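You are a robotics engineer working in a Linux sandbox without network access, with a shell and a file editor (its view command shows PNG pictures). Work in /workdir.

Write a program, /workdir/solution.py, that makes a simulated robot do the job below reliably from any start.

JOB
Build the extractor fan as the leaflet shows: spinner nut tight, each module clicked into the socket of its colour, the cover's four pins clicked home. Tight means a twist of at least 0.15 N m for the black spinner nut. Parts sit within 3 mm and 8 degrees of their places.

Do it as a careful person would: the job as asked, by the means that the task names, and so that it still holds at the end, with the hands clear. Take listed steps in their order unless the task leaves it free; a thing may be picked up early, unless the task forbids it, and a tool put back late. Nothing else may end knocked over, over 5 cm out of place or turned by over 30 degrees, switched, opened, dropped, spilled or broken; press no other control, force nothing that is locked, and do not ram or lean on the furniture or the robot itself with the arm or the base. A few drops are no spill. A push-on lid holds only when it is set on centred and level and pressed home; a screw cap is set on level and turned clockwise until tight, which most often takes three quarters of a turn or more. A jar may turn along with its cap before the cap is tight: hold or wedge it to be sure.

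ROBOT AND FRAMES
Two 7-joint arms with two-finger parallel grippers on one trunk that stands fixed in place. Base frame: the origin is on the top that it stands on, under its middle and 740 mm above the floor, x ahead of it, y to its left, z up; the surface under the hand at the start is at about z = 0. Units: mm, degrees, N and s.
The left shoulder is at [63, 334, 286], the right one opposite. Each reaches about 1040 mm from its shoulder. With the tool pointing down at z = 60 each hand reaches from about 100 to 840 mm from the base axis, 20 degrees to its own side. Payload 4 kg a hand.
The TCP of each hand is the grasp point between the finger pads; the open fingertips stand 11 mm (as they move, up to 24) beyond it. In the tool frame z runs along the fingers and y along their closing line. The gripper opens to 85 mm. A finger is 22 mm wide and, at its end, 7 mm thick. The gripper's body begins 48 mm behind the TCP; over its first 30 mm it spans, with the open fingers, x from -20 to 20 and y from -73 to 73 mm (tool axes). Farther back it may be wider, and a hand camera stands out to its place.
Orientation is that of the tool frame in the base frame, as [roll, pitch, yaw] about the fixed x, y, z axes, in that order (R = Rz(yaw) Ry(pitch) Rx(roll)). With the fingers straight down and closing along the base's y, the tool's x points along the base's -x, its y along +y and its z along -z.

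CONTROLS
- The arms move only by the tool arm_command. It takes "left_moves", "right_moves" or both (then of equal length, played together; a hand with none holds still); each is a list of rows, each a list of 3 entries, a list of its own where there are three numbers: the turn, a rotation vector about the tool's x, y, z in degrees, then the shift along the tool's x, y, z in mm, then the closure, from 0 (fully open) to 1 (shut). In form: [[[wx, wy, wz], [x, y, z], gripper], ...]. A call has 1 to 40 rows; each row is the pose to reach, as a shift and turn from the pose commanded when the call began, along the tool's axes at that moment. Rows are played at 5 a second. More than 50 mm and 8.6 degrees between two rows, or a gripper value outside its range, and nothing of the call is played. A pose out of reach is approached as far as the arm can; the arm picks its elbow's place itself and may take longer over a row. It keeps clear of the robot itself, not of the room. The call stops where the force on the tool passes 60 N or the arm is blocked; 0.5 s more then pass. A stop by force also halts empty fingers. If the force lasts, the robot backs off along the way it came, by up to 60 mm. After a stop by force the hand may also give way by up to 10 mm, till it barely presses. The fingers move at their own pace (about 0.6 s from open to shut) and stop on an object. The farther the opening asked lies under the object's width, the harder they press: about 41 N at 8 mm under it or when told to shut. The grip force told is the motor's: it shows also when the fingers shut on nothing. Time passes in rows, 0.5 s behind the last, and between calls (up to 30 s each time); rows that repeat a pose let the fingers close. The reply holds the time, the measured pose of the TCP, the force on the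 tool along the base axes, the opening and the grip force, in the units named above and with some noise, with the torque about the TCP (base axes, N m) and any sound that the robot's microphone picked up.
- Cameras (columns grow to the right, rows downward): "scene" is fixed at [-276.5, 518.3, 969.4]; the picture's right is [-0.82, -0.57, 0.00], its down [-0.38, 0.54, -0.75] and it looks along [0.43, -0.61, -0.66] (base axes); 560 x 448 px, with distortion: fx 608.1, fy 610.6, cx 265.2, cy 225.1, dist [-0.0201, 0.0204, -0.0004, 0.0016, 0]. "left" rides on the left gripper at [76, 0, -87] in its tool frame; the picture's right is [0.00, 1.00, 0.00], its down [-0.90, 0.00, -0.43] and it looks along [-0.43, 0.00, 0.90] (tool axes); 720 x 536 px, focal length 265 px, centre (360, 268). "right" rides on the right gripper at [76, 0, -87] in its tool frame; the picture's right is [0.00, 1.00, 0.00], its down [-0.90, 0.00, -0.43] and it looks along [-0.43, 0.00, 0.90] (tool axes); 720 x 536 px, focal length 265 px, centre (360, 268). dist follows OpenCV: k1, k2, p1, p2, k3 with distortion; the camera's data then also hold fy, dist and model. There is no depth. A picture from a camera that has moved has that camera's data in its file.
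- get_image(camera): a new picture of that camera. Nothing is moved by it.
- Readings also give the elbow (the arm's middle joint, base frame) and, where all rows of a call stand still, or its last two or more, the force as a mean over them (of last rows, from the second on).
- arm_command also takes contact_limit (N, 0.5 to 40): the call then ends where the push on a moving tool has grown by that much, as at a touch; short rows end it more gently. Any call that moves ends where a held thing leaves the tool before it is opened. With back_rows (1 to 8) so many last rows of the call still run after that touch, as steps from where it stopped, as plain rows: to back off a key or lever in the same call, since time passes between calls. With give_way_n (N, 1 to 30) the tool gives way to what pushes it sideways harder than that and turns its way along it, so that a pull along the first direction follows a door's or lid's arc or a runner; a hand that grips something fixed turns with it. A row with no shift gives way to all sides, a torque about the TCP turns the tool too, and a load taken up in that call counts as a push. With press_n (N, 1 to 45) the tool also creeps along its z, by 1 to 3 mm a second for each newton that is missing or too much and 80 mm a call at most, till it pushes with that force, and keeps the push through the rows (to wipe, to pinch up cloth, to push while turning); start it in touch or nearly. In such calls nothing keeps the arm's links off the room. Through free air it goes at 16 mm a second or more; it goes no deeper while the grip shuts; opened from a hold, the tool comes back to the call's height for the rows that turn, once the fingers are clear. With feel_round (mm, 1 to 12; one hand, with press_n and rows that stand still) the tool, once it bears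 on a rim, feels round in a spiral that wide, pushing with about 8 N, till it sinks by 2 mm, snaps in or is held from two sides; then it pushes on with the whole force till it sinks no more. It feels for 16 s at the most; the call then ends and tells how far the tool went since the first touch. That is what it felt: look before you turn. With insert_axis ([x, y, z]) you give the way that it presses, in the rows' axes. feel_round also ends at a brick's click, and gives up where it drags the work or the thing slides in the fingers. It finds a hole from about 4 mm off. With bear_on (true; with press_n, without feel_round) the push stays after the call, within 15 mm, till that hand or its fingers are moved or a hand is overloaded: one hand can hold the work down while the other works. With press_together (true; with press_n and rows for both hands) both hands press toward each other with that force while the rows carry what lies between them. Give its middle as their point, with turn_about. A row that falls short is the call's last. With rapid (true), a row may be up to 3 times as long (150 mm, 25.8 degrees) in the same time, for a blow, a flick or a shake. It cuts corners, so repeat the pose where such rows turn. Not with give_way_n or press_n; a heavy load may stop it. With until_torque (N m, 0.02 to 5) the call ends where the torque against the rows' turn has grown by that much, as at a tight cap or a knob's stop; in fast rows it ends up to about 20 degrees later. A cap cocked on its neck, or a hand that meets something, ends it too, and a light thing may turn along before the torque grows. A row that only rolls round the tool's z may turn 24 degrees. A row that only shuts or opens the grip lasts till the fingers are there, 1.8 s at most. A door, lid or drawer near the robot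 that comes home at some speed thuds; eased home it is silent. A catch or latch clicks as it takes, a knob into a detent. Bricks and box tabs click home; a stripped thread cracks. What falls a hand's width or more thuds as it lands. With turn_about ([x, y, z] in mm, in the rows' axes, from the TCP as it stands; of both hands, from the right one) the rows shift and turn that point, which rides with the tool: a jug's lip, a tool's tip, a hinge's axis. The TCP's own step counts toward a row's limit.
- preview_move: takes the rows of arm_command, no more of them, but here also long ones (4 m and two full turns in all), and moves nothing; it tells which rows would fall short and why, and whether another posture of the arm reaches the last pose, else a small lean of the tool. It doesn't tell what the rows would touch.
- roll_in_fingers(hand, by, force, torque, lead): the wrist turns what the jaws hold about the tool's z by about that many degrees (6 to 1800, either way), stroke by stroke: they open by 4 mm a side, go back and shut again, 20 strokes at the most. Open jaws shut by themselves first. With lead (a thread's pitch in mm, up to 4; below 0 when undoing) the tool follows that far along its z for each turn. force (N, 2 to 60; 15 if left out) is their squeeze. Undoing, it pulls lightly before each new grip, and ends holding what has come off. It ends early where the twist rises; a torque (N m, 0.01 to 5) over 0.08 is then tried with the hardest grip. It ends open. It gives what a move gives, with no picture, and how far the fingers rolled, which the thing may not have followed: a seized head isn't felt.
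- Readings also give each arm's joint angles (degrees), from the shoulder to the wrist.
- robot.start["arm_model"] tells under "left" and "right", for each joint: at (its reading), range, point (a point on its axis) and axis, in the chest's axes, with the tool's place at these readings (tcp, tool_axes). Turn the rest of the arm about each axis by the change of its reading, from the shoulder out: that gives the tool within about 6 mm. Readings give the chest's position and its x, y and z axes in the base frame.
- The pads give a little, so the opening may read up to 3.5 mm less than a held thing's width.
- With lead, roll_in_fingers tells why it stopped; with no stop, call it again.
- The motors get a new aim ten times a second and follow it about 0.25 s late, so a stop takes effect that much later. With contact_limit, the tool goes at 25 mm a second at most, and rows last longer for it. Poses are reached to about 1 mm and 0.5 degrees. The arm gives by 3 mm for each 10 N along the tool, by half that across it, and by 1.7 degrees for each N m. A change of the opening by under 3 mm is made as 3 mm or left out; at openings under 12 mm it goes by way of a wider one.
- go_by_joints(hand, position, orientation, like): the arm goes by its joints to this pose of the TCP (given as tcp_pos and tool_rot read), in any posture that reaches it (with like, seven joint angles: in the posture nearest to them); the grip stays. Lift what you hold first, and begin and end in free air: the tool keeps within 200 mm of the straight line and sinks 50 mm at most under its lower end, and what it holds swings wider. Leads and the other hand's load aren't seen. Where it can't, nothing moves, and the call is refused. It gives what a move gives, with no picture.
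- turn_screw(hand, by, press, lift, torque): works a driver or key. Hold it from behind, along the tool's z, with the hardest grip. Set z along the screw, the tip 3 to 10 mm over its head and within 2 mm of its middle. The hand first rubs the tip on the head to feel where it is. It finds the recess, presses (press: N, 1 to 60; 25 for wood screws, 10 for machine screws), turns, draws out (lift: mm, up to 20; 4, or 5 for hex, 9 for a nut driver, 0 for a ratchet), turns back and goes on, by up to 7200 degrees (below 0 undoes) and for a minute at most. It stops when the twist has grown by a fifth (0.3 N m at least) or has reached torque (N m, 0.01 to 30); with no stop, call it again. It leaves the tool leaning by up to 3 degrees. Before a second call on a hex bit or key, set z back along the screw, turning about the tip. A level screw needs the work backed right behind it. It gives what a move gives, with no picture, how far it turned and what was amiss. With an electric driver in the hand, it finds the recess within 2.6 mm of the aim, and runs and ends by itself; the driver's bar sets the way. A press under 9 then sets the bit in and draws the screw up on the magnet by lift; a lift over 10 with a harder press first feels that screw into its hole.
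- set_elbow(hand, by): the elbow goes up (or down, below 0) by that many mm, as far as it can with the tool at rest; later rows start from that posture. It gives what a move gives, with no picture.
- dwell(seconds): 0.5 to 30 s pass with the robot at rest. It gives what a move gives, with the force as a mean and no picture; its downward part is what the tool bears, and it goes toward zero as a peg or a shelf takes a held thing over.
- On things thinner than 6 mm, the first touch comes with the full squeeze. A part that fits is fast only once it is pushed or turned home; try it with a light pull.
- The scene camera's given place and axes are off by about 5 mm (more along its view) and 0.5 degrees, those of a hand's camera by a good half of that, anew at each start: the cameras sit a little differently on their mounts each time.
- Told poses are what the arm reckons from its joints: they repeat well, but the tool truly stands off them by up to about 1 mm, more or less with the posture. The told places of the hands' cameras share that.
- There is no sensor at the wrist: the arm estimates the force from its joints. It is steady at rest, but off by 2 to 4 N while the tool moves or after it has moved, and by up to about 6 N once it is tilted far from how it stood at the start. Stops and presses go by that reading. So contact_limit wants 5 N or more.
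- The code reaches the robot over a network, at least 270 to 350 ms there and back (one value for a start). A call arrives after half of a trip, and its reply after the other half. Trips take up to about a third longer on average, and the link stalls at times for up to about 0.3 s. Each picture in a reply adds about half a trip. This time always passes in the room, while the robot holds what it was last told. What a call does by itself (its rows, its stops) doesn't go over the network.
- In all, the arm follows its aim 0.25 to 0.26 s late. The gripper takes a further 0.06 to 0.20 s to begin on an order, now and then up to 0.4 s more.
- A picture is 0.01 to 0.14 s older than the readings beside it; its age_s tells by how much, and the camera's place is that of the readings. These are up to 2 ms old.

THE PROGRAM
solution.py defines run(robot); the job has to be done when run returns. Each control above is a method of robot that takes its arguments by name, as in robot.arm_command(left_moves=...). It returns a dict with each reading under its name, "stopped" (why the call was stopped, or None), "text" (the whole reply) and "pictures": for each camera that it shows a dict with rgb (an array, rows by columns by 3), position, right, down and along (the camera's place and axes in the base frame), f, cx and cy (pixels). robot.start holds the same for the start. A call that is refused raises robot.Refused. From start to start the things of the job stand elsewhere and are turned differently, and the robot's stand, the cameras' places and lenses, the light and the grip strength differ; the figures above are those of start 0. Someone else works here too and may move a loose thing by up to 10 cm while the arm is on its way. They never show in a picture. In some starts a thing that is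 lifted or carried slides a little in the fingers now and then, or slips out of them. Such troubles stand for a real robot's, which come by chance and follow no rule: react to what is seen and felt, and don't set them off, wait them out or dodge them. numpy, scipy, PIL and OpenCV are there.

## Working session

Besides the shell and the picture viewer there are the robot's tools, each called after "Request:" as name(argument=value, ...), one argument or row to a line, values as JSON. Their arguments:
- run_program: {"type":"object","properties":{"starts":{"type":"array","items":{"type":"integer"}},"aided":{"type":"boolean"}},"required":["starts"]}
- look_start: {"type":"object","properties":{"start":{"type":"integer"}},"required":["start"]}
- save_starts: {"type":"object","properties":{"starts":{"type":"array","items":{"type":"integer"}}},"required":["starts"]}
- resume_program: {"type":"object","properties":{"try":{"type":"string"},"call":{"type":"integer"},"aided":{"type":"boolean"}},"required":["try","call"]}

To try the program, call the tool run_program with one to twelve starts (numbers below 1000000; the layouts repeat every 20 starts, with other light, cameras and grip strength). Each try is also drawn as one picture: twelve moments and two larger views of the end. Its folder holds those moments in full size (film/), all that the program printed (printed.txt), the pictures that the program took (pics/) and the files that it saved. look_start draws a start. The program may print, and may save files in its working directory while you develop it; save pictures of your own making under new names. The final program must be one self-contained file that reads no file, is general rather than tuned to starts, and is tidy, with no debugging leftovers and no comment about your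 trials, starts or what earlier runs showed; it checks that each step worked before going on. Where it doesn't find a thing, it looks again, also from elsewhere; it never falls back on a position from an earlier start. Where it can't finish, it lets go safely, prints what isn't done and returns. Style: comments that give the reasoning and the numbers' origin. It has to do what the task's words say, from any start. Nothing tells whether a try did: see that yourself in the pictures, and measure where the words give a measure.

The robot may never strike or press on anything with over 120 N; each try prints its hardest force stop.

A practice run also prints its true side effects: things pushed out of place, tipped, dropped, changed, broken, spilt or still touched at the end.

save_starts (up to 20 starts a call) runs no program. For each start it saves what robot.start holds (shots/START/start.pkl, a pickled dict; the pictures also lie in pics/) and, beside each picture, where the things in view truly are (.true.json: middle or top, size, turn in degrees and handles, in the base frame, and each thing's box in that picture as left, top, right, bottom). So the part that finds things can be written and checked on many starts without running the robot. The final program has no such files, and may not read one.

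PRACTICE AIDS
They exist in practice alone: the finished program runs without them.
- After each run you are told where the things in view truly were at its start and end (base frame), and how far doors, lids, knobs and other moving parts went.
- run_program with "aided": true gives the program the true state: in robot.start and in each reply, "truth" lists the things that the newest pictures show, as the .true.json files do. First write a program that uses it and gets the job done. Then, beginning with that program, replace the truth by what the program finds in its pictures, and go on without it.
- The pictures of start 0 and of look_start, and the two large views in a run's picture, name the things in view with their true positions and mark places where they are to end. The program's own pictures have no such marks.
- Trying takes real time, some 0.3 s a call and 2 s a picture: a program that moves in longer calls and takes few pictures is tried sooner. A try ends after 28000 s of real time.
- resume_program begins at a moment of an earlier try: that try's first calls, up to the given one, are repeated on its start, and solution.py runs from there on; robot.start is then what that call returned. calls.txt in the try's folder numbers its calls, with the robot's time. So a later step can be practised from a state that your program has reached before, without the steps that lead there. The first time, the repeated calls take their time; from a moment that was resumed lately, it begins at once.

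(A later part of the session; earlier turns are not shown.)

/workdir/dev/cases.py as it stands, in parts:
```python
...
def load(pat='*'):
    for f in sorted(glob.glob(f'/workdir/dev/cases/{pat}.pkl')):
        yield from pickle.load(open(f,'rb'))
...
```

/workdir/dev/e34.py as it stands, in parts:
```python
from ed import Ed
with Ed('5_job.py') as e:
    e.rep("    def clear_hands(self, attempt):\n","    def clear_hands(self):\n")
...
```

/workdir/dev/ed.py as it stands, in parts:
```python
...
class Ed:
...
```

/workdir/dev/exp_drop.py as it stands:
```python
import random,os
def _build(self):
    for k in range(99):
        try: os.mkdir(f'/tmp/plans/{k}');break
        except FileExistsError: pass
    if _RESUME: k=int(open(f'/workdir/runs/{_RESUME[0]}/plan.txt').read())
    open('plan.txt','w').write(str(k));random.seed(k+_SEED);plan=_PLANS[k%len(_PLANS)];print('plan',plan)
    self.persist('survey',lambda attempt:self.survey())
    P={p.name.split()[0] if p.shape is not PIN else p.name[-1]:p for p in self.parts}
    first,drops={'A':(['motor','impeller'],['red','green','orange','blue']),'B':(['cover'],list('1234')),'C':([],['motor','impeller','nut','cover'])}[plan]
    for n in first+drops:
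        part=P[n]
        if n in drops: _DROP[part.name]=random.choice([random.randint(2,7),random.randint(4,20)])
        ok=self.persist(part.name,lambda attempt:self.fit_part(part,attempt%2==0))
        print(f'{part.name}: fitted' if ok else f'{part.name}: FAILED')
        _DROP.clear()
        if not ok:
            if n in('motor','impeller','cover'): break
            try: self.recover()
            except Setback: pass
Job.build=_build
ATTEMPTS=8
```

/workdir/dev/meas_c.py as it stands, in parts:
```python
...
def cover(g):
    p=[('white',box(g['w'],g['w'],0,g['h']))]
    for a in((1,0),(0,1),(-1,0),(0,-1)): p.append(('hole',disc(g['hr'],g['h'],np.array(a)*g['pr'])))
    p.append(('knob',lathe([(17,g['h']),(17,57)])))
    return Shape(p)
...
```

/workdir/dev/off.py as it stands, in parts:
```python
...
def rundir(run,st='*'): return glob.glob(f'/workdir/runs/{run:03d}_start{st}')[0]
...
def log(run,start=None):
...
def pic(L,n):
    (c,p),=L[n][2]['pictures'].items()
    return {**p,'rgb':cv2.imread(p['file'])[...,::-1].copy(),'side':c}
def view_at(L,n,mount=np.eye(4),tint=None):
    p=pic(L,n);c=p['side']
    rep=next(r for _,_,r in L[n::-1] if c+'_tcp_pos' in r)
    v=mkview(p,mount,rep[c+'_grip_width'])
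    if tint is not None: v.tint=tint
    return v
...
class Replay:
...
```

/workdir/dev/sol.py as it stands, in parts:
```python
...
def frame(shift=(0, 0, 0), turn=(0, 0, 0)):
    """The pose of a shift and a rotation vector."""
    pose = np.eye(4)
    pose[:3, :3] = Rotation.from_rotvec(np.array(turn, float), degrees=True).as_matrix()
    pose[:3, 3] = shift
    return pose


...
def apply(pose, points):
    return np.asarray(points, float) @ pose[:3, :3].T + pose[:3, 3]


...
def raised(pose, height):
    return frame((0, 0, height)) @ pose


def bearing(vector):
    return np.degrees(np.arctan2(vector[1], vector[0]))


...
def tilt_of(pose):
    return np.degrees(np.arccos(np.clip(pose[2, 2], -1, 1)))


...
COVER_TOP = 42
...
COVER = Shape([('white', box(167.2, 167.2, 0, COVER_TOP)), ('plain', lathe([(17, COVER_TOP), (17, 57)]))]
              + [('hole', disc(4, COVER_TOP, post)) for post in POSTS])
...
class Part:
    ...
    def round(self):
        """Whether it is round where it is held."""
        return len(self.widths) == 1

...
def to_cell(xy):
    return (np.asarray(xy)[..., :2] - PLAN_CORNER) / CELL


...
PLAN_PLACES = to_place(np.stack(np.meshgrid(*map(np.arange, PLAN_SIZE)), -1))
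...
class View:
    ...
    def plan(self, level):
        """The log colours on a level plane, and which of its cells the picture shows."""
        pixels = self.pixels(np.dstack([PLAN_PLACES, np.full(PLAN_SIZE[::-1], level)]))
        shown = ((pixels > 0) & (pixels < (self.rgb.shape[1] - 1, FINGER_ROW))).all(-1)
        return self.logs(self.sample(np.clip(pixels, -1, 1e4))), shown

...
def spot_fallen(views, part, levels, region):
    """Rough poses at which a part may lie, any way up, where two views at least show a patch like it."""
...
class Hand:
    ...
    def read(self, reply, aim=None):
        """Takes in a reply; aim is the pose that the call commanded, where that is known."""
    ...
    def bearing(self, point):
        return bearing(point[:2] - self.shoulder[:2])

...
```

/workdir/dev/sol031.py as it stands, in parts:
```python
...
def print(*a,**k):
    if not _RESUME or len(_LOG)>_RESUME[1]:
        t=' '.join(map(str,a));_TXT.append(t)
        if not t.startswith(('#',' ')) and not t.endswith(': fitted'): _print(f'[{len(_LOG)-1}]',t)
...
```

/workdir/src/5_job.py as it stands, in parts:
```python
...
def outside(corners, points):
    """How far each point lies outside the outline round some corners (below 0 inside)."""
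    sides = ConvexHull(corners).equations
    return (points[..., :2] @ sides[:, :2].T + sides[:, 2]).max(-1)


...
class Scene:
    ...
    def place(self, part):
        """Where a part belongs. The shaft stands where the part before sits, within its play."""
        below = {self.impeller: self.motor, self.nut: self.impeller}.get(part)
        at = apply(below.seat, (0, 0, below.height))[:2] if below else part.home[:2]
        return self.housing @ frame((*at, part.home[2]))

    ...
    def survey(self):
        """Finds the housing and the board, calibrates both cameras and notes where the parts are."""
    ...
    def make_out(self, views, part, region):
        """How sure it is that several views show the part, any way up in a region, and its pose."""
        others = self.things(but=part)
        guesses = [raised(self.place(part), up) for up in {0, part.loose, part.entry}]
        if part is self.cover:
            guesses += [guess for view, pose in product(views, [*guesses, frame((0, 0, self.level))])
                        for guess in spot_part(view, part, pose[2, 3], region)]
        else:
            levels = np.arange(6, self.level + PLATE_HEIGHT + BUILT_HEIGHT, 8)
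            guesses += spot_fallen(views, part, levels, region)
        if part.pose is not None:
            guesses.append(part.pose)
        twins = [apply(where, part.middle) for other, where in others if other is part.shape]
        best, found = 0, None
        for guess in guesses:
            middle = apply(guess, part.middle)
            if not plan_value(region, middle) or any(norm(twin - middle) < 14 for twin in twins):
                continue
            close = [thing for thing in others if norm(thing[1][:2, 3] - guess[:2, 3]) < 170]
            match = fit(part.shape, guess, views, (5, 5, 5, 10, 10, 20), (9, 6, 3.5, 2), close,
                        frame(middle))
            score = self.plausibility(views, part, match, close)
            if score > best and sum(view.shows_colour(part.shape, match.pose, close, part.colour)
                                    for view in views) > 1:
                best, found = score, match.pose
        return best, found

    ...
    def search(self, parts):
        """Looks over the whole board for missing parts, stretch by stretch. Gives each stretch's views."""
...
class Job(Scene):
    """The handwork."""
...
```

```bash
cd /workdir; cat src/3_seeing.py
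```

```text
# --------------------------------------------------------------------------------------- seeing
# Colours are compared as logarithms of red, green and blue, so that brightness drops out.

# Directions of the strong colours in the plane (log red/green, log green/blue).
HUES = {'red': (1, 0), 'brown': (0.92, 0.39), 'orange': (0.72, 0.69), 'green': (-0.64, 0.77),
        'teal': (-1, 0), 'blue': (-0.47, -0.88)}

# For each stuff, mixes of the log colours; at its outline at least one of them falls outward,
# whether the brown board, wood, white plastic or the impeller lies behind.
CUES = {'red': [(1, -1, 0)], 'orange': [(1, 0, -1)], 'green': [(-0.5, 1, -0.5)], 'blue': [(-1, 0, 1)],
        'teal': [(-1, 1, 0)], 'white': [(0.4, 0.4, 0.5)], 'steel': [(-1, 0, 1)],
        'black': [(-1.5, 0, 0.5), (-1, 0, 1), (0.7, -1, 0)], 'grey': [(-1.2, -0.3, 0.6), (-1, 0, 1)],
        'hole': [(-0.7, -0.7, -0.7)], 'sheen': [(0.7, 0.7, 0.7)]}

# Pictures are searched as plan views of the table in front of the robot, in cells of 2 mm.
CELL, PLAN_CORNER, PLAN_SIZE = 2.0, np.array([60.0, -800.0]), (330, 700)
FINGER_ROW = 292        # the fingers fill a hand camera's picture from this row down


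def to_cell(xy):
    return (np.asarray(xy)[..., :2] - PLAN_CORNER) / CELL


def plan_value(plan, xy):
    column, row = np.clip(to_cell(xy), 0, np.subtract(PLAN_SIZE, 1)).astype(int)
    return plan[..., row, column]


def to_place(cell):
    return np.asarray(cell) * CELL + PLAN_CORNER


PLAN_PLACES = to_place(np.stack(np.meshgrid(*map(np.arange, PLAN_SIZE)), -1))


def blur(plan, sigma):
    return cv2.GaussianBlur(np.float32(plan), (0, 0), sigma / CELL)


def peaks(plan, least, count):
    """The places of a plan's highest local peaks."""
    plan = np.float32(plan)
    rows, columns = np.nonzero((plan >= cv2.dilate(plan, np.ones((9, 9)))) & (plan > least))
    return [to_place((columns[k], rows[k])) for k in np.argsort(-plan[rows, columns])[:count]]


class View:
    """A hand camera's picture. hides lists what rides in front of it, as (shape, pose)."""

    def __init__(self, picture, mount, hides):
        self.rgb = np.asarray(picture['rgb'], np.float32)
        self.focal = picture['f']
        self.centre = np.array([picture['cx'], picture['cy']]) - 0.5
        told = frame(picture['position'])
        told[:3, :3] = Rotation.from_matrix(
            np.transpose([picture['right'], picture['down'], picture['along']])).as_matrix()
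        self.pose, self.hides = told @ mount, hides
        self.tint = np.zeros(3, np.float32)

    def pixels(self, points):
        seen = apply(inv(self.pose), points)
        return self.focal * seen[..., :2] / np.maximum(seen[..., 2:], 1e-3) + self.centre

    def sample(self, pixels):
        pixels = np.float32(pixels)
        return cv2.remap(self.rgb, pixels[..., 0], pixels[..., 1], cv2.INTER_LINEAR,
                         borderMode=cv2.BORDER_REPLICATE)

    def logs(self, rgb):
        return np.log(rgb + 12) - self.tint     # the 12 keeps the grain in black parts small

    def plan(self, level):
        """The log colours on a level plane, and which of its cells the picture shows."""
        pixels = self.pixels(np.dstack([PLAN_PLACES, np.full(PLAN_SIZE[::-1], level)]))
        shown = ((pixels > 0) & (pixels < (self.rgb.shape[1] - 1, FINGER_ROW))).all(-1)
        return self.logs(self.sample(np.clip(pixels, -1, 1e4))), shown

    def visible_outline(self, shape, pose, others):
        """The shape's outline as far as it shows: points, outward normals, stuff, and its share."""
        eye = apply(inv(pose), self.pose[:3, 3])
        points, out, stuff = shape.outline(eye, 2 / self.focal)
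        out = out * norm(points - eye, axis=1, keepdims=True) / self.focal    # one pixel long
        keep = np.isin(stuff, list(CUES)) & (shape.cast(eye, points - 0.6 * out)[1] == stuff)
        for beyond in (0.3, 1.5):
            way, behind = shape.cast(eye, points + beyond * out)
            keep &= np.isinf(way) | ((way > 0.97) & (behind != stuff))
        whole = max(keep.sum(), 1)
        points, out, stuff = apply(pose, points[keep]), out[keep] @ pose[:3, :3].T, stuff[keep]
        pixels = self.pixels(points)
        keep = ((pixels > 4) & (pixels < np.subtract(self.rgb.shape[1::-1], 5))).all(1)
        for (other, where), side in product([*others, *self.hides], (-2, 2)):
            back = inv(where)
            way, behind = other.cast(apply(back, self.pose[:3, 3]), apply(back, points + side * out))
            keep &= np.isinf(way) | ((way > 0.99) & (behind != stuff) & (behind != 'hole'))
        return points[keep], out[keep], stuff[keep], keep.sum() / whole

    def shows_colour(self, shape, pose, others, colour):
        """Whether a shape has its own colour just inside its outline."""
        points, out, stuff, _ = self.visible_outline(shape, pose, others)
        inside = (points - 2 * out)[stuff == colour]
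        if len(inside) == 0:
            return False
        return np.median(likeness(self.logs(self.sample(self.pixels(inside)[None])), colour)) > 0.14

    def edges(self, points, out, stuff, reach):
        """Searches across an outline, reach pixels each way, for the edge in the picture.

        Gives the edge's offset in pixels, whether it is a clear one, and how the outline moves
        across itself in pixels for each mm that its point moves.
        """
        pixels = self.pixels(points)
        ray = points - self.pose[:3, 3]
        along = self.pixels(points + 0.01 * np.cross(ray, out)) - pixels
        along /= norm(along, axis=1, keepdims=True)
        across = along[:, ::-1] * (1, -1)
        across *= np.sign(((self.pixels(points + out) - pixels) * across).sum(1, keepdims=True))
        steps = np.arange(-reach - 2, reach + 2.01, 0.5)
        line = pixels[:, None] + steps[:, None] * across[:, None]
        profile = sum(self.sample(line + k * along[:, None]) for k in (-1, 0, 1)) / 3
        cue = np.einsum('psc,pkc->psk', self.logs(profile), [(CUES[name] * 3)[:3] for name in stuff])
        fall = (cue[:, 2:-6] - cue[:, 6:-2]).max(2)
        best = (fall * (1 - 0.4 * (steps[4:-4] / reach) ** 2)).argmax(1)
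        each = np.arange(len(points))
        # A blurred edge lies where the two colours beside it mix half and half.
        window = profile[each[:, None], best[:, None] + np.arange(9)]
        window -= window[:, -2:].mean(1, keepdims=True)
        step = window[:, :2].mean(1)
        inside = np.einsum('psc,pc->ps', window, step) / np.maximum((step ** 2).sum(1), 1)[:, None]
        offset = steps[best + 4] + 0.5 * (np.clip(inside, 0, 1).sum(1) - 4.5)
        slope = np.column_stack([across * self.focal, -(across * (pixels - self.centre)).sum(1)])
        slope = slope @ self.pose[:3, :3].T / (ray @ self.pose[:3, 2])[:, None]
        return offset, fall[each, best] > 0.08, slope


def likeness(logs, colour):
    """How strongly log colours lean toward a named colour; 0 for other colours."""
    warm, yellow = logs[..., 0] - logs[..., 1], logs[..., 1] - logs[..., 2]
    if colour not in HUES:      # black and grey have less colour than the board, which has 0.22
        return np.maximum(0.3 - np.hypot(warm, yellow), 0)
    a, b = HUES[colour]
    return np.maximum(a * warm + b * yellow - 1.2 * abs(a * yellow - b * warm), 0)


@dataclass
class Match:
    pose: np.ndarray
    support: float      # the share of the visible outline that lies on edges, in the worst view
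    overall: float      # the same over all views
    shown: float        # the share of the outline that is visible, in the best view
    mount: np.ndarray   # the correction to the camera's mount, if one was asked for


def fit(shape, pose, views, leeway, reaches=(6, 4, 2.5, 2), others=(), axes=None, mount=0):
    """Moves a shape until its outline lies on the pictures' edges (robust Gauss-Newton).

    leeway is how far the pose may be off: three shifts and three turns, along axes (a pose; else
    the shape's own). mount is the same for the camera's mount. others may hide the shape.
    """
    def levers(points, slope, about):
        turning = np.radians(np.cross(points - about[:3, 3], slope))
        return np.hstack([slope @ about[:3, :3], turning @ about[:3, :3]])

    # The 13th unknown is the third of a pixel by which blur and glare swell or shrink an outline.
    stiffness = np.maximum(np.r_[leeway, np.ones(6) * mount, 0.3], 1e-4) ** -2.0
    pivot = np.eye(4) if axes is None else inv(pose) @ axes
    moved, correction = np.zeros(13), np.eye(4)
    for reach in reaches:
        found, shown = [], 0
        for number, view in enumerate(views):
            points, out, stuff, share = view.visible_outline(shape, pose, others)
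            if len(points) >= 10:
                offsets, clear, slope = view.edges(points, out, stuff, reach)
                ones = np.ones(len(points))
                rows = np.c_[levers(points, slope, pose @ pivot), -levers(points, slope, view.pose), ones]
                # Neighbouring points err alike, so a view counts as 80 points at the most.
                found.append((rows, offsets, clear * min(1, 80 / len(points)), stuff, number * ones))
                shown = max(shown, share)
        if not found:
            return Match(pose, 0, 0, 0, correction)
        rows, offsets, trust, stuff, source = map(np.concatenate, zip(*found))
        step = np.zeros(13)
        for scale in np.geomspace(reach / 2, 0.4, 8):
            weighted = rows.T * (trust / (1 + ((offsets - rows @ step) / scale) ** 2))
            step = np.linalg.solve(weighted @ rows + np.diag(stiffness),
                                   weighted @ offsets - stiffness * moved)
        moved[:12] += step[:12]
        pose = pose @ pivot @ frame(step[:3], step[3:6]) @ inv(pivot)
        shift = frame(step[6:9], step[9:12])
        correction = correction @ shift
        for view in views:
            view.pose = view.pose @ shift
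    agrees = (trust > 0) & (abs(offsets - rows @ step) < 1)
    counts = agrees | (stuff != 'sheen')    # a sheen depends on the light and may be missing
    support = min(agrees[source == k].sum() / max(counts[source == k].sum(), 1) for k in set(source))
    return Match(pose, support, agrees.sum() / max(counts.sum(), 1), shown, correction)


def spot_pattern(marks, least, level):
    """The pose at which each of several plans answers at its own offset; marks are (plan, offset)."""
    pose = None
    for yaw in range(0, 360, 4):
        score = np.inf
        for plan, at in marks:
            x, y, _ = apply(frame(turn=(0, 0, yaw)), (*at, 0)) / CELL
            score = np.minimum(score, np.roll(plan, (-round(y), -round(x)), (0, 1)))
        if score.max() > least:
            least, pose = score.max(), frame((*peaks(score, 0, 1)[0], level), (0, 0, yaw))
    return pose


def spot_housing(view, level):
    """A rough pose of the housing, from its four coloured sockets."""
    logs, shown = view.plan(level + SOCKET_HEIGHT / 2)
    marks = []
    for colour, at in SOCKETS.items():
        # The top-hat keeps the sockets' thin walls and drops wide patches such as the board.
        walls = cv2.morphologyEx(blur(likeness(logs, colour), 1.5), cv2.MORPH_TOPHAT, np.ones((7, 7)))
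        marks.append((blur(walls * shown, 9), at))
    return spot_pattern(marks, 0.004, level)


def spot_cover(view, level):
    """A rough pose of the cover, from its four holes; the louvres run along its y."""
    logs, shown = view.plan(level + COVER_TOP)
    bright = blur(logs.mean(2), 1)
    ring = cv2.circle(np.zeros((9, 9), np.uint8), (4, 4), 4, 1)
    spots = blur(cv2.dilate((cv2.erode(bright, ring) - bright) * shown, np.ones((3, 3))), 2)
    pose = spot_pattern([(spots, at) for at in POSTS], 0.1, level)
    if pose is None:
        return None
    lines = np.array([[(x, y, COVER_TOP) for x in range(-40, 41)] for y in (-30, 30)])
    return max((pose, spun(pose, 90)),
               key=lambda way: view.sample(view.pixels(apply(way, lines))).std(1).sum())


def spot_board(views, level):
    """Places all over the brown work board."""
    brown = 0
    for view in views:
        logs, shown = view.plan(level)
        brown = np.maximum(brown, blur(likeness(logs, 'brown') * shown, 4))
    _, labels, sizes, _ = cv2.connectedComponentsWithStats(np.uint8(brown > 0.08))
    if len(sizes) < 2:
        raise Setback('the board was not found')
    return PLAN_PLACES[labels == 1 + sizes[1:, cv2.CC_STAT_AREA].argmax()]


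def patches_in(view, colour, radius, level):
    """A plan of a level that is high where a view shows a patch of a colour and radius."""
    logs, shown = view.plan(level)
    if colour in ('grey', 'steel'):     # cooler than the wood, board or coil around it
        like = 2 * (logs[..., 2] - logs[..., 0])
    elif colour == 'dark':
        like = -2 * logs.mean(2)
    else:   # The board has a likeness of 0.1 to several colours; with the cap, glare hardly matters.
        like = ramp(likeness(logs, colour), 0.12, 0.3)
    sigma = 0.7 * radius
    (yy, xy), (_, xx) = map(np.gradient, np.gradient(blur(like * shown, sigma) / (blur(shown, sigma) + 1e-3)))
    # The lesser curvature is high on a patch, but not along an edge or a line.
    curvature = (-(xx + yy) / 2 - np.hypot((xx - yy) / 2, xy)) * (sigma / CELL) ** 2
    return blur(curvature.clip(0) * shown, radius / 2)


def spot_part(view, part, level, region):
    """Rough poses at which the part may stand on a level, within a region of the plan."""
    if part.shape is COVER:
        return [pose for pose in [spot_cover(view, level)] if pose is not None]
    turns = np.arange(0, part.period, 30 if part.period > 60 else 20) if part.period else [0]
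    spots = [at for colour, radius, height in part.patches
             for at in peaks(patches_in(view, colour, radius, level + height) * region, 0.02, 10)]
    return [frame((*at, level), (0, 0, yaw)) for at in spots for yaw in turns]


def spot_fallen(views, part, levels, region):
    """Rough poses at which a part may lie, any way up, where two views at least show a patch like it."""
    colour, radius, height = part.patches[0]
    spots = []
    for cue in [colour] + ['dark'] * (colour not in HUES):      # on grey or white, it has no other
        answers = np.array([np.sort([patches_in(view, cue, radius, level) for view in views], axis=0)[-2]
                            for level in levels])
        spots += [(*at, levels[plan_value(answers, at).argmax()])
                  for at in peaks(answers.max(0) * region, 0.02, 10)]
    rests = [(yaw, slant, 0) for slant in (0, 180) for yaw in np.arange(0, part.period or 1, 30)]
    if part.height > radius:
        rests += product(range(0, 360, 30), [90], (0, 90)[:len(part.widths)])
    return [frame(at, (0, 0, yaw)) @ spun(frame(turn=(0, slant, 0)), spin) @ frame((0, 0, -height))
            for at in spots for yaw, slant, spin in rests]


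def lettering(views, part, pose):
    """1 if the face that is taken for a module's top bears the white lettering, -1 if it is blank, else 0."""
    face = apply(pose, [[(x, y, part.height) for y in range(-8, 9)] for x in (-6, -1.5, 0, 1.5, 6)])
    verdict = 0
    for view in views:
        sight = view.pose[:3, 3] - face[2, 8]
        facing = sight @ pose[:3, 2] / norm(sight)
        weakest = view.logs(view.sample(view.pixels(face))).min(2)
        # The white lifts the weakest colour along the face's middle by 0.2 or more.
        if facing > 0.25 and weakest[1:4].mean() - weakest[[0, 4]].mean(1).max() > 0.12:
            return 1
        if facing > 0.4:
            verdict = -1
    return verdict
```

```bash
cd /workdir; awk '/^#/{k=substr($1,2)+0} k>=331 && k<=346' runs/045_start99/log.txt | grep -v true | cut -c1-110; python - <<'EOF'
import pickle
L=pickle.load(open('/workdir/runs/045_start99/x_log.pkl','rb'))
print([i for i in range(330,346) if L[i][0]=='get_image'])
EOF
cat dev/mont.py; ls dev
```

```text
#331 793.6 r move<travel<set_in [249.8, -211.0, 169.8] y-165 w0.0 F[0.2, 0.7, -1.3] q[13, 17, -18, 121, 0, 63,
pin 2: the pin 2 slipped out of the fingers
#332 796.0 r move<travel<look_at [230.3, -226.8, 193.5] y-149 w0.0 F[0.4, -0.5, -1.9] q[10, -6, -18, 135, -3, 
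   fit track COVER n333 sup 1.00 shown 0.84 at [ 264.1 -206.5   49.9] yaw 1.9 tilt 0.0 moved [-0.3  0.3 -0.1]
#334 798.9 r move<travel<look_at [250.3, -208.8, 191.1] y-148 w0.0 F[-0.5, -0.1, 1.2] q[14, 20, -23, 115, 5, 7
#336 803.3 r move<travel<look_at [248.8, -217.0, 191.2] y122 w0.0 F[0.4, -0.2, 0.1] q[-3, 7, -4, 131, -24, 59,
#338 808.7 r move<travel<look_at [244.1, -208.7, 191.4] y-89 w0.0 F[-0.9, 0.4, -0.6] q[25, 16, -35, 122, 23, 6
#339 810.7 r move<travel<look_at [242.6, -207.6, 191.2] y-57 w0.0 F[0.7, 0.3, -1.5] q[27, 10, -42, 130, 30, 62
#341 812.5 r move<travel<look_at [242.6, -207.6, 191.1] y-57 w0.0 F[0.9, 0.4, -1.4] q[27, 10, -42, 130, 30, 62
#342 813.7 r raise_elbow<travel<look_at [242.6, -207.6, 191.1] y-57 w0.0 F[0.7, 0.2, -1.5] q[27, 10, -42, 130,
#343 817.6 r move<travel<look_at [249.6, -312.1, 137.0] y-88 w0.0 F[0.7, -1.2, 1.3] q[-35, 19, 5, 139, -34, 53
   made out pin 2 n344 score 0.28 [ 270.9 -222.9   97.6] tilt 91 axis 3
#345 829.4 r move<travel<look_at [320.6, -425.8, 213.3] y169 w0.0 F[-0.5, 1.6, -1.9] q[-29, 9, -11, 116, 3, 63
#346 831.1 r move<travel<look_at [328.5, -438.1, 219.5] y158 w0.0 F[-0.9, 0.0, -1.3] q[-29, 13, -8, 110, 2, 69
[333, 335, 337, 340, 344]
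import sys,glob,cv2,numpy as np,os
run,*ids=sys.argv[1:]
fs=sorted([f for f in glob.glob(f'/workdir/runs/{run}/pics/*.png') if not os.path.basename(f).startswith('000')],key=lambda f:int(os.path.basename(f).split('_')[0]))
ims=[]
for i in map(int,ids):
    f=min(fs,key=lambda f:abs(int(os.path.basename(f).split('_')[0])-i));im=cv2.imread(f)[60:400,160:560]
    cv2.putText(im,os.path.basename(f),(5,15),0,0.5,(0,255,255),1);ims.append(im)
while len(ims)%3: ims.append(ims[0]*0)
cv2.imwrite('/tmp/m.png',np.vstack([np.hstack(ims[k:k+3]) for k in range(0,len(ims),3)]))
a0.txt
a1.txt
base.py
build.sh
cases
cases.py
common.py
diag.py
dump_cases.py
dump_loads.py
e30.py
e31.py
e32.py
e33.py
e34.py
ed.py
eng.py
exp_drop.py
fallen.py
final_033.py
hook.py
kin.py
loads29.pkl
meas_c.py
meas_h.py
meas_i.py
meas_p.py
mont.py
mountL0.pkl
mountR0.pkl
off.py
p.sh
pr.sh
sh.py
short.py
slide.py
sol.py
sol028.py
sol030.py
sol031.py
src_022
src_028
src_029
src_031pre
src_033
src_044
t1.py
t10.py
t11.py
t12.py
t13.py
t14.py
t15.py
t16.py
t17.py
t18.py
t19.py
t2.py
t20.py
t21.py
t22.py
t23.py
t24.py
t25.py
t26.py
t27.py
t28.py
t29.py
t3.py
t31.py
t32.py
t33.py
t34.py
t35.py
t36.py
t37.py
t4.py
t40.py
t5.py
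t6.py
t7.py
t8.py
t9.py
twisted.pkl
who.py
wrap.py
```

```bash
cd /workdir; python - <<'EOF'
import sys;sys.path.insert(0,'dev')
src=open('dev/hook.py').read()
import pickle,glob,os,cv2,numpy as np
d='/workdir/runs/045_start99';L=pickle.load(open(d+'/x_log.pkl','rb'))
fs=iter([f for f in sorted(glob.glob(d+'/pics/*.png'),key=lambda f:int(os.path.basename(f).split('_')[0])) if not os.path.basename(f).startswith('000')])
F={}
for i,(m,kw,rep) in enumerate(L[1:],1):
    for c,p in rep['pictures'].items(): F[i]=next(fs)
ims=[cv2.imread(F[i])[40:380,110:610] for i in (335,337,340,344)]
cv2.imwrite('/tmp/m.png',np.vstack([np.hstack(ims[:2]),np.hstack(ims[2:])]))
EOF
cat dev/cases.py | head -50; ls dev/cases | wc -l; cat dev/dump_cases.py
```

```text
from off import *
import functools
_log=functools.lru_cache(None)(log)
def load(pat='*'):
    for f in sorted(glob.glob(f'/workdir/dev/cases/{pat}.pkl')):
        yield from pickle.load(open(f,'rb'))
def scene(c):
    L=_log(c['run'],c['st']);j=Job(Replay(L))
    j.housing,j.rack,j.board,j.level=c['housing'],c['rack'],c['board'],c['level']
    for p,(pose,seat) in zip(j.parts,c['parts']): p.pose,p.seat=pose,seat
    views=[]
    for n,pose,tint,tool in c['views']:
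        v=view_at(L,n,tint=tint);v.pose=pose.copy();v.hides=[(v.hides[0][0],tool)];views.append(v)
    return j,j.parts[c['part']],views
def truth(c):
    """the sought part's truth, and in how many of the views it is listed"""
    L=_log(c['run'],c['st']);part=kit()[c['part']];key=part.name.split()[0];seen=[]
    others=[apply(c['housing']@s if s is not None else p,(0,0,14)) for k,(p,s) in enumerate(c['parts']) if k>7 and k!=c['part'] and (p is not None)]
    for n,*_ in c['views']:
        for t in L[n][2].get('truth') or []:
            if key in t['name'].split() and t.get('centre') and 'shirt' not in t['name'] and (key!='pin' or all(norm(o-t['centre'])>6 for o in others)): seen.append(t)
    return (seen[-1],len(seen)) if seen else (None,0)
def judge(part,pose,t):
    if pose is None: return 'none'
    if t is None: return 'FALSE'
    e=norm(apply(pose,(0,0,part.height/2))-t['centre']);dt=abs(tilt_of(pose)-t['tilt'])
    return 'ok' if e<4 and dt<20 else f'WRONG {e:.0f}mm {dt:.0f}deg'
if __name__=='__main__':
    for i,c in enumerate(load()):
        t,k=truth(c);part=kit()[c['part']];s,r=c['got']
        if k>=2 or r is not None: print(i,c['st'],c['n'],part.name,k,t and (t['centre'],t['tilt']),f'{s:.2f}',judge(part,r,t))
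12
"""dump_cases.py run start : replays a drop experiment and stores every make_out call"""
from off import *
import random,io,contextlib
run,st=int(sys.argv[1]),int(sys.argv[2]);L=log(run,st);R=Replay(L);cases=[]
look=Hand.look
def _look(self):
    v=look(self);v.n=R.n;return v
Hand.look=_look
mo=Job.make_out
def _mo(self,views,part,*a):
    state=dict(housing=self.housing,rack=self.rack,board=self.board,level=self.level,parts=[(p.pose,p.seat) for p in self.parts],part=self.parts.index(part),
      views=[(v.n,v.pose.copy(),v.tint,v.hides[0][1]) for v in views],n=R.n,run=run,st=st,args=a)
    s,r=mo(self,views,part,*a);state['got']=(s,r);cases.append(state);return s,r
Job.make_out=_mo
plan=[l.split()[1] for l in open(rundir(run,st)+'/log.txt') if l.startswith('plan')][0]
src=open('exp_drop.py').read()
j=Job(R);sol.ATTEMPTS=int(src.split('ATTEMPTS=')[1].split()[0])
first,drops=eval(src.split('first,drops=')[1].split('\n')[0])
P={p.name.split()[0] if p.shape is not PIN else p.name[-1]:p for p in j.parts}
try:
  with contextlib.redirect_stdout(io.StringIO()):
    j.persist('survey',lambda a:j.survey())
    for n in first+drops:
        part=P[n];ok=j.persist(part.name,lambda attempt:j.fit_part(part,attempt%2==0))
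        if not ok:
            if n in('motor','impeller','cover'): break
            try: j.recover()
            except Setback: pass
except Done: pass
print(st,'replayed',R.n,'of',len(L)-1,'cases',len(cases))
pickle.dump(cases,open(f'cases/{run}_{st}.pkl','wb'))
```

View /tmp/m.png

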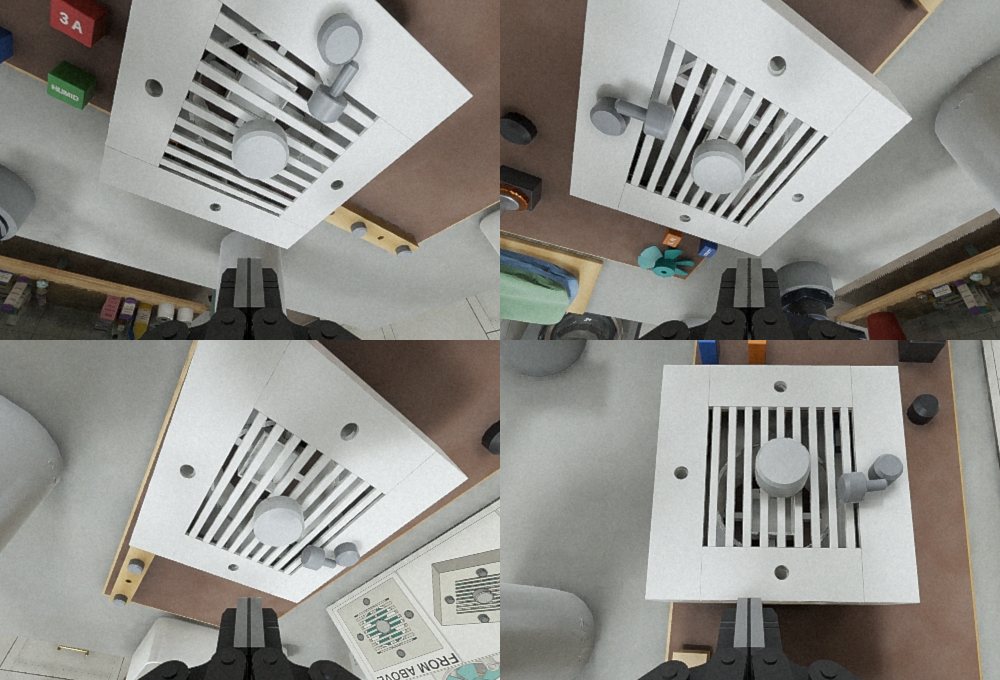

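```bash
cd /workdir/dev; cat off.py | head -40; ls cases; nproc; cat ../src/[1-9]_*.py > sol.py; for s in 89 90 93 97 99; do (OMP_NUM_THREADS=1 python dump_cases.py 45 $s 2>&1 | tail -1) & done; wait
```

```text
"""offline helpers"""
import sys,glob,json,pickle,os
sys.path.insert(0,'/workdir/dev')
import numpy as np,cv2
import sol
from sol import *
from common import save,grid,crop
def rundir(run,st='*'): return glob.glob(f'/workdir/runs/{run:03d}_start{st}')[0]
def pics(run,st='*'):
    out=[]
    for f in sorted(glob.glob(rundir(run,st)+'/pics/*.png'),key=lambda f:int(os.path.basename(f).split('_')[0])):
        if os.path.basename(f).startswith('000'): continue
        p=json.load(open(f[:-4]+'.json'));p['rgb']=cv2.imread(f)[...,::-1].copy();p['side']=f[:-4].split('_')[-1];out.append(p)
    return out
CAM=frame(CAMERA);a=np.arcsin(0.43);CAM[:3,:3]=np.transpose([[0,1,0],[-np.cos(a),0,-np.sin(a)],[-np.sin(a),0,np.cos(a)]])
def mkview(p,mount=np.eye(4),width=85):
    v=View(p,np.eye(4),[]);tool=v.pose@inv(CAM);v.tool=tool
    v.hides=[(Shape([('plain',c) for c in finger_corners(width)]),tool)];v.pose=v.pose@mount
    return v
def draw(v,things,k=4,box=None,others=(),reach=2):
    pts=np.vstack([v.pixels(apply(w,s.corners)) for s,w in things])
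    if box is None:
        box=[*np.maximum(pts.min(0)-15,0).astype(int),*np.minimum(pts.max(0)+15,(720,536)).astype(int)]
    im=crop(np.uint8(v.rgb),box,k).copy()
    for s,w in things:
        P,o,st,sh=v.visible_outline(s,w,others)
        if len(P)==0: continue
        off,ok,_=v.edges(P,o,st,reach)
        for q,f,c in zip((v.pixels(P)-box[:2]+0.5)*k-0.5,off,ok):
            cv2.circle(im,tuple(np.round(q).astype(int).tolist()),1,(0,255,0) if c and abs(f)<1 else (255,0,255) if c else (255,255,0),-1)
    return im
def show(m): return f"sup {m.support:.2f} shown {m.shown:.2f} at {m.pose[:3,3].round(1)} yaw {yaw_of(m.pose):.1f} tilt {tilt_of(m.pose):.1f} mount {m.mount[:3,3].round(1)} {turn_of(m.mount).round(2)}"
def cost_of(shape,groups,leeway=(2,2,0,0,0,2)):
    tot=[]
    for pose,views,oth in groups:
        m=fit(shape,pose,views,leeway,(3,2),oth)
        for v in views:
            p,o,s,_=v.visible_outline(shape,m.pose,oth)
            if len(p)<10: continue
            off,ok,_=v.edges(p,o,s,2.5)
28_21.pkl
28_22.pkl
28_23.pkl
28_24.pkl
28_25.pkl
28_26.pkl
28_27.pkl
28_28.pkl
28_29.pkl
28_30.pkl
28_31.pkl
28_32.pkl
2
93 replayed 265 of 315 cases 6
AttributeError: 'NoneType' object has no attribute 'period'
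99 replayed 265 of 650 cases 6
97 replayed 249 of 336 cases 7
89 replayed 459 of 551 cases 12
```

```bash
cd /workdir/dev; sed -n 40,80p off.py; rm -f cases/45_90.pkl; awk '/^#/{k=substr($1,2)+0} 1' ../runs/044_start82/log.txt | grep "made out\|true\|^pin\|^drop" | uniq | cut -c1-120 | awk '!/true/ || !s[$0]++' | sed -n 1,40p
```

```text
            off,ok,_=v.edges(p,o,s,2.5)
            tot.append(np.where(ok,np.log1p((off/0.6)**2),2).mean())
    return np.mean(tot)
def descend(make,x,groups,steps=(1,0.5,0.25),leeway=(2,2,0,0,0,2),free=None):
    x=dict(x);best=cost_of(make(**x),groups,leeway);print('start',round(best,3))
    for st in steps:
        for _ in range(3):
            ch=False
            for k in free or x:
                for d in (st,-st):
                    while True:
                        y={**x,k:x[k]+d};c=cost_of(make(**y),groups,leeway)
                        if c<best-1e-3: best,x,ch=c,y,True
                        else: break
            if not ch: break
        print(st,round(best,3),x)
    return x
def log(run,start=None):
    d=glob.glob(f'/workdir/runs/{run:03d}_start{start if start is not None else "*"}')[0]
    L=pickle.load(open(d+'/x_log.pkl','rb'))
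    fs=[f for f in sorted(glob.glob(d+'/pics/*.png'),key=lambda f:int(os.path.basename(f).split('_')[0])) if not os.path.basename(f).startswith('000')]
    k=0
    for m,kw,rep in L[1:]:
        for c,p in rep['pictures'].items():
            if 'file' in p: continue
            assert fs[k].endswith(c+'.png'),(fs[k],c)
            p['file']=fs[k];k+=1
    return L
def pic(L,n):
    (c,p),=L[n][2]['pictures'].items()
    return {**p,'rgb':cv2.imread(p['file'])[...,::-1].copy(),'side':c}
def view_at(L,n,mount=np.eye(4),tint=None):
    p=pic(L,n);c=p['side']
    rep=next(r for _,_,r in L[n::-1] if c+'_tcp_pos' in r)
    v=mkview(p,mount,rep[c+'_grip_width'])
    if tint is not None: v.tint=tint
    return v
class Done(BaseException): pass
class Replay:
    replay=True
    class Refused(Exception): pass
      true louvred fan  [331.0, -420.0, 38.0] yaw -90.0 tilt 0
      true louvred fan  [266.0, -211.0, 132.0] yaw -90.0 tilt 0
      true louvred fan  [266.0, -210.0, 124.0] yaw -90.0 tilt 0
      true louvred fan  [265.0, -210.0, 79.0] yaw -90.0 tilt 0
drop pin 1 at [ 200. -355.  146.]
pin 1: the pin 1 slipped out of the fingers
      true grey push pi [200.0, -317.0, 23.0] yaw 79.0 tilt 180
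   made out pin 1 n90 score 0.51 [ 193.9 -313.4   14.9] tilt 78 axis -26
   made out pin 1 n113 score 0.80 [ 203.4 -317.6   22.8] tilt 166 axis 171
pin 1: the right hand did not arrive: it fell short
   made out pin 1 n145 score 1.00 [ 201.9 -317.1   24.1] tilt 178 axis 163
pin 1: the fingers met something over the pin 1
   made out pin 1 n166 score 1.02 [ 201.7 -317.2   23.9] tilt 179 axis -101
pin 1: the fingers met something over the pin 1
      true grey push pi [203.0, -319.0, 23.0] yaw 79.0 tilt 180
   made out pin 1 n191 score 1.03 [ 203.5 -319.3   23.4] tilt 178 axis -12
pin 1: the fingers met something over the pin 1
      true grey push pi [203.0, -320.0, 23.0] yaw 80.0 tilt 180
   made out pin 1 n213 score 0.97 [ 204.6 -320.2   24. ] tilt 179 axis -179
pin 1: the left hand did not arrive: it fell short
   made out pin 1 n234 score 0.98 [ 204.4 -320.3   23.2] tilt 178 axis 178
pin 1: the left hand did not arrive: it fell short
   made out pin 1 n255 score 1.04 [ 204.5 -319.9   23.7] tilt 178 axis -114
pin 1: the pin 1 has to be turned over first
pin 1: FAILED
      true grey push pi [344.0, -437.0, 17.0] yaw -12.0 tilt 70
drop pin 2 at [ 264. -143.  170.]
pin 2: the pin 2 slipped out of the fingers
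      true grey push pi [245.0, -186.0, 109.0] yaw -74.0 tilt 178
   made out pin 2 n317 score 0.33 [ 267.  -144.3   99.6] tilt 9 axis 84
   made out pin 2 n357 score 0.38 [ 510.  -326.5    8.4] tilt 93 axis -162
   made out pin 2 n357 score 0.60 [412.7 -80.4  27. ] tilt 173 axis 78
   made out pin 2 n357 score 0.61 [414.   -3.4  51.7] tilt 170 axis 161
   made out pin 2 n371 score 0.62 [413.7  -3.1  51.1] tilt 172 axis 155
pin 2: the pin 2 is no longer where it was seen
   made out pin 2 n391 score 0.58 [414.   -3.6  50.8] tilt 169 axis 153
   made out pin 2 n429 score 0.33 [ 642.5 -545.8    6.5] tilt 84 axis 10
   made out pin 2 n429 score 0.27 [ 244.1 -300.3   80.7] tilt 74 axis 179
   made out pin 2 n429 score 0.45 [224.   38.9  16.9] tilt 93 axis -109
   made out pin 2 n440 score 0.14 [191.8 -26.4  22.5] tilt 91 axis 25
```

```bash
cd /workdir/dev; cat > t41.py <<'EOF'
"""pins lying on the cover: hand-made cases"""
from off import *
import re
def case(run,st,ns,seated):
    L=log(run,st);txt=open(rundir(run,st)+'/log.txt').read().split('\n')
    R=Replay(L);j=Job(R)
    try: j.survey()
    except Done: pass
    l=[x for x in txt if 'fit track COVER' in x and int(x.split()[3][1:])<ns[0]][-1]
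    at=[float(x) for x in re.search(r'at \[(.*?)\]',l)[1].split()];yaw=float(l.split('yaw')[1].split()[0])
    j.cover.seat=frame(j.cover.home);j.housing=frame(at,(0,0,yaw))@inv(j.cover.seat)
    P=j.parts[-4:]
    for k in seated: P[k].seat=frame(P[k].home)
    part=P[1];part.upset=True;part.pose=raised(j.place(part),40)
    views=[]
    for n in ns:
        c=pic(L,n)['side'];h=j.hands[c=='right'];views.append(view_at(L,n,h.mount,h.tint))
    return j,part,views
if __name__=='__main__':
    L=log(44,82);print([i for i in range(295,320) if L[i][0]=='get_image'])
    cs=[(case(45,99,[335,337,340,344],[0]),(316,-219,101)),(case(44,82,[i for i in range(305,318) if L[i][0]=='get_image'][-4:],[]),(245,-186,109))]
    pickle.dump(cs and [((j.housing,j.rack,j.board,j.level,[(p.pose,p.seat) for p in j.parts]),views,t) for (j,part,views),t in cs],open('oncover.pkl','wb'))
EOF
OMP_NUM_THREADS=1 python t41.py
cat > t42.py <<'EOF'
from off import *
L=log(45,99)
for (housing,rack,board,level,parts),views,t in pickle.load(open('oncover.pkl','rb')):
    j=Job(Replay(L));j.housing,j.rack,j.board,j.level=housing,rack,board,level
    for p,(a,b) in zip(j.parts,parts): p.pose,p.seat=a,b
    part=j.parts[-3];region=norm(PLAN_PLACES-part.pose[:2,3],axis=-1)<90
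    g=spot_fallen(views,part,np.arange(6,124,8),region)
    print(t,np.unique([apply(x,part.middle).round() for x in g],axis=0).tolist())
    s,r=j.make_out(views,part,region);print(s,apply(r,(0,0,14)).round(1),tilt_of(r),bearing(r[:3,2]))
EOF
OMP_NUM_THREADS=1 python t42.py
```

```text
[296, 303, 306, 310, 313, 317]
(316, -219, 101) [[178.0, -170.0, 14.0], [194.0, -82.0, 6.0], [208.0, -80.0, 62.0], [208.0, -70.0, 54.0], [232.0, -58.0, 78.0], [234.0, -218.0, 6.0], [234.0, -68.0, 86.0], [244.0, -106.0, 110.0], [246.0, -138.0, 110.0], [246.0, -110.0, 86.0], [282.0, -220.0, 94.0], [282.0, -186.0, 6.0], [300.0, -182.0, 110.0], [304.0, -168.0, 94.0], [330.0, -142.0, 102.0], [336.0, -130.0, 94.0]]
0.3038461538461539 [ 259.7 -139.2  107.9] 9.555735393102724 100.50333522336632
(245, -186, 109) [[188.0, -124.0, 14.0], [218.0, -70.0, 70.0], [224.0, -162.0, 86.0], [234.0, -76.0, 70.0], [236.0, -214.0, 22.0], [250.0, -76.0, 110.0], [254.0, -52.0, 38.0], [256.0, -52.0, 110.0], [262.0, -112.0, 110.0], [266.0, -136.0, 86.0], [266.0, -54.0, 118.0], [268.0, -162.0, 6.0], [274.0, -74.0, 118.0], [288.0, -172.0, 6.0], [348.0, -130.0, 86.0]]
0.31568047337278105 [ 268.2 -144.5  101. ] 2.1041549507578203 1.6597680927251894
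```

```bash
cd /workdir/dev; cat > t43.py <<'EOF'
from off import *
rows=[]
for (housing,rack,board,level,parts),views,t in pickle.load(open('oncover.pkl','rb')):
    c=to_cell(housing[:2,3]).astype(int);sl=np.s_[c[1]-60:c[1]+60,c[0]-60:c[0]+60]
    a=[];b=[]
    for v in views:
        logs,shown=v.plan(98);g=np.float32(logs.mean(2))
        cl=cv2.morphologyEx(g,cv2.MORPH_CLOSE,np.ones((4,4)))
        a.append(((g-3)*90*shown)[sl]);b.append(((cl-3)*90*shown)[sl])
    rows+=[np.hstack(a+[np.max(a,0)]),np.hstack(b+[np.max(b,0)])]
cv2.imwrite('/tmp/m.png',cv2.resize(np.uint8(np.clip(np.vstack(rows),0,255)),None,fx=2,fy=2,interpolation=cv2.INTER_NEAREST))
EOF
python t43.py
```

```text
(no output)
```

View /tmp/m.png

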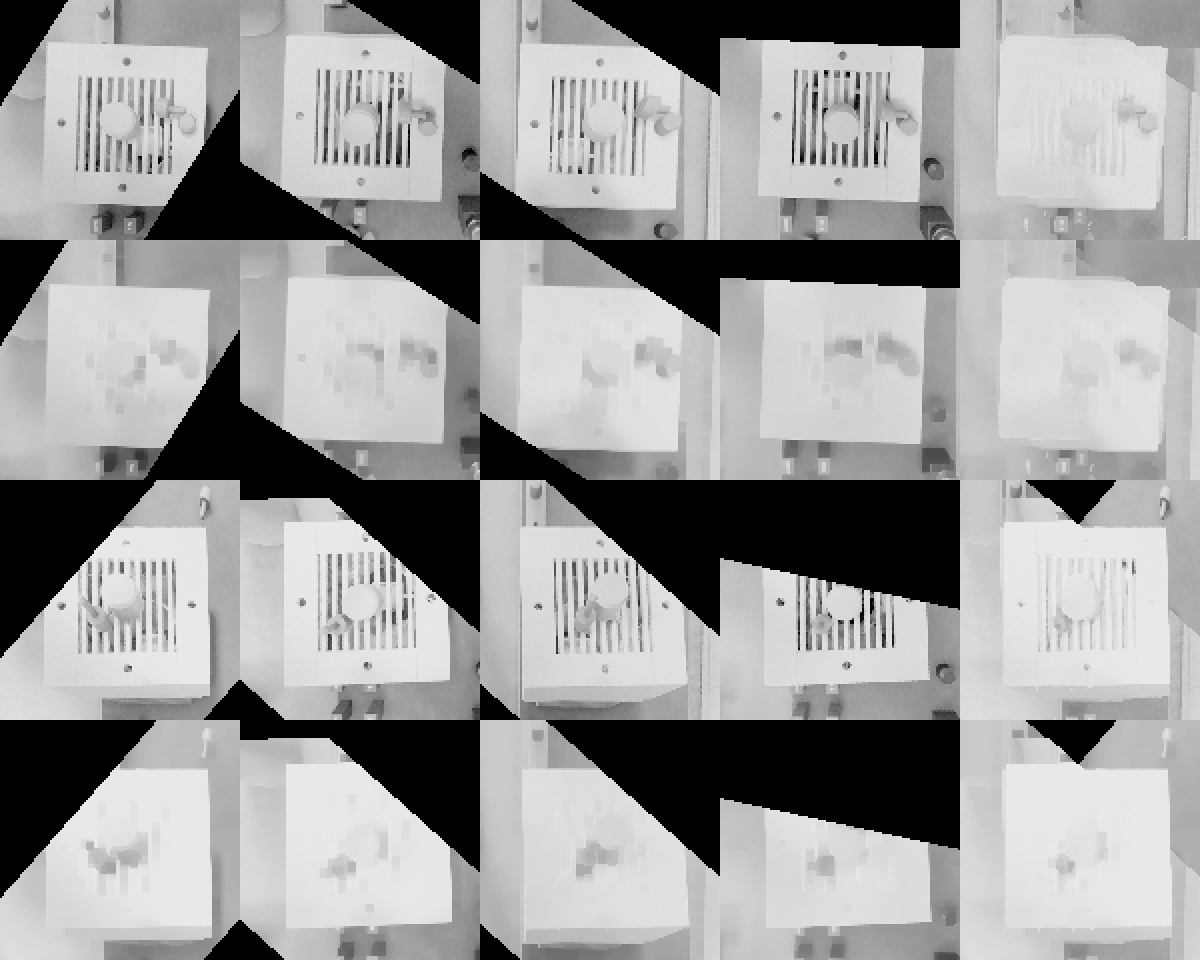

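```bash
cd /workdir/dev; cp sol.py sol045.py; python - <<'EOF'
from ed import Ed
with Ed('3_seeing.py') as e:
    e.rep("""    elif colour == 'dark':
        like = -2 * logs.mean(2)
""","""    elif colour == 'dark':              # the closing wipes out the slots between the cover's louvres
        like = -2 * cv2.morphologyEx(logs.mean(2), cv2.MORPH_CLOSE, np.ones((5, 5)))
""")
EOF
cat ../src/[1-9]_*.py > sol.py; OMP_NUM_THREADS=1 python t42.py; ls t2*.py t3*.py | while read f; do grep -l "from cases" $f; done
```

```text
(316, -219, 101) [[208.0, -80.0, 62.0], [210.0, -70.0, 54.0], [216.0, -90.0, 70.0], [218.0, -116.0, 86.0], [232.0, -58.0, 78.0], [234.0, -68.0, 86.0], [244.0, -106.0, 110.0], [246.0, -128.0, 102.0], [246.0, -110.0, 86.0], [272.0, -170.0, 38.0], [276.0, -208.0, 78.0], [278.0, -114.0, 94.0], [298.0, -100.0, 14.0], [310.0, -216.0, 86.0], [330.0, -142.0, 102.0], [336.0, -130.0, 94.0]]
0.3038461538461539 [ 259.7 -139.2  107.9] 9.555735393102724 100.50333522336632
(245, -186, 109) [[188.0, -126.0, 6.0], [218.0, -70.0, 70.0], [234.0, -76.0, 70.0], [238.0, -106.0, 78.0], [246.0, -188.0, 94.0], [250.0, -76.0, 110.0], [254.0, -52.0, 38.0], [256.0, -210.0, 70.0], [256.0, -52.0, 110.0], [262.0, -114.0, 110.0], [266.0, -54.0, 118.0], [272.0, -214.0, 78.0], [274.0, -74.0, 118.0], [288.0, -102.0, 102.0], [348.0, -130.0, 86.0]]
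0.6981072051181657 [ 245.9 -186.2  110. ] 177.040752715273 171.86836258004283
t22.py
t23.py
t27.py
t28.py
t29.py
```

```bash
cd /workdir/dev; python - <<'EOF'
from ed import Ed
with Ed('3_seeing.py') as e:
    e.rep('''def spot_fallen(views, part, levels, region):
    """Rough poses at which a part may lie, any way up, where two views at least show a patch like it."""
''','''def spot_fallen(views, part, levels, region, ground):
    """Rough poses at which a part may lie, any way up, where two views at least show a patch like it."""
''')
    e.rep("""                            for level in levels])
""","""                            * (level > ground) for level in levels])
""")
with Ed('5_job.py') as e:
    e.rep("""            guesses += spot_fallen(views, part, levels, region)
""","""            covers = [apply(where, COVER.corners) for other, where in others if other is COVER]
            ground = sum((where[2, 3] + COVER_TOP + 3) * (outside(apply(where, COVER.corners)[:, :2], PLAN_PLACES) < 0)
                         for other, where in others if other is COVER)
            guesses += spot_fallen(views, part, levels, region, ground)
""")
EOF
cat ../src/[1-9]_*.py > sol.py; sed -i 's/np.arange(6,124,8),region)/np.arange(6,124,8),region,0)/' t42.py; OMP_NUM_THREADS=1 python t42.py | grep -v "^("; cat t29.py
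```

```text
0.6221198156682027 [ 315.5 -217.9  101.1] 88.60692575141056 -172.2467150453124
0.7081081081081081 [ 246.6 -185.2  110. ] 168.970779068118 -147.17635244885025
from t27 import *
from cases import _log
import collections
rows=collections.defaultdict(list);first={}
for c in C:
    j,part,view,others,pads,guess=setup(c)
    key=(c['st'],c['part'])
    if key not in first or c['n']-first[key][0]>6: first[key]=(c['n'],c['held'])
    guess=c['tool']@first[key][1]
    pads=tool_pose(pads[:3,3],yaw_of(c['tool']));tw=0 if not part.period else 1 if len(part.widths)>1 else 5
    M=[fit(part.shape,guess,[view],lw,re,others,pads) for lw,re in (((0.4,0.4,2,0,0,tw),(3,2)),((0.4,0.4,2,0,0,tw),(14,9,6,4,2.5,2)),((3,0.5,3,0.5,5,tw),(14,9,6,4,2.5,2)))]
    k=int(np.argmax([m.support-h for m,h in zip(M,(0,0.08,0.4))]));m=M[k]
    d=(inv(pads)[:3,:3]@(m.pose-guess)[:3,3])
    rows[part.name.split()[-1] if 'module' in part.name else part.name.split()[0]].append((*d,m.support,M[1].support-M[0].support,M[2].support-max(M[0].support,M[1].support)))
    if k or m.support<GOOD or norm(d)>1.3: print(c['st'],c['n'],part.name,k,[float(round(x.support,2)) for x in M],d.round(1),round(tilt_of(m.pose),1))
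for k,v in rows.items():
    v=np.array(v);print(k,len(v),'mean',v[:,:3].mean(0).round(2),'sd',v[:,:3].std(0).round(2),'min sup',v[:,3].min().round(2),'max gains',v[:,4:].max(0).round(2))
```

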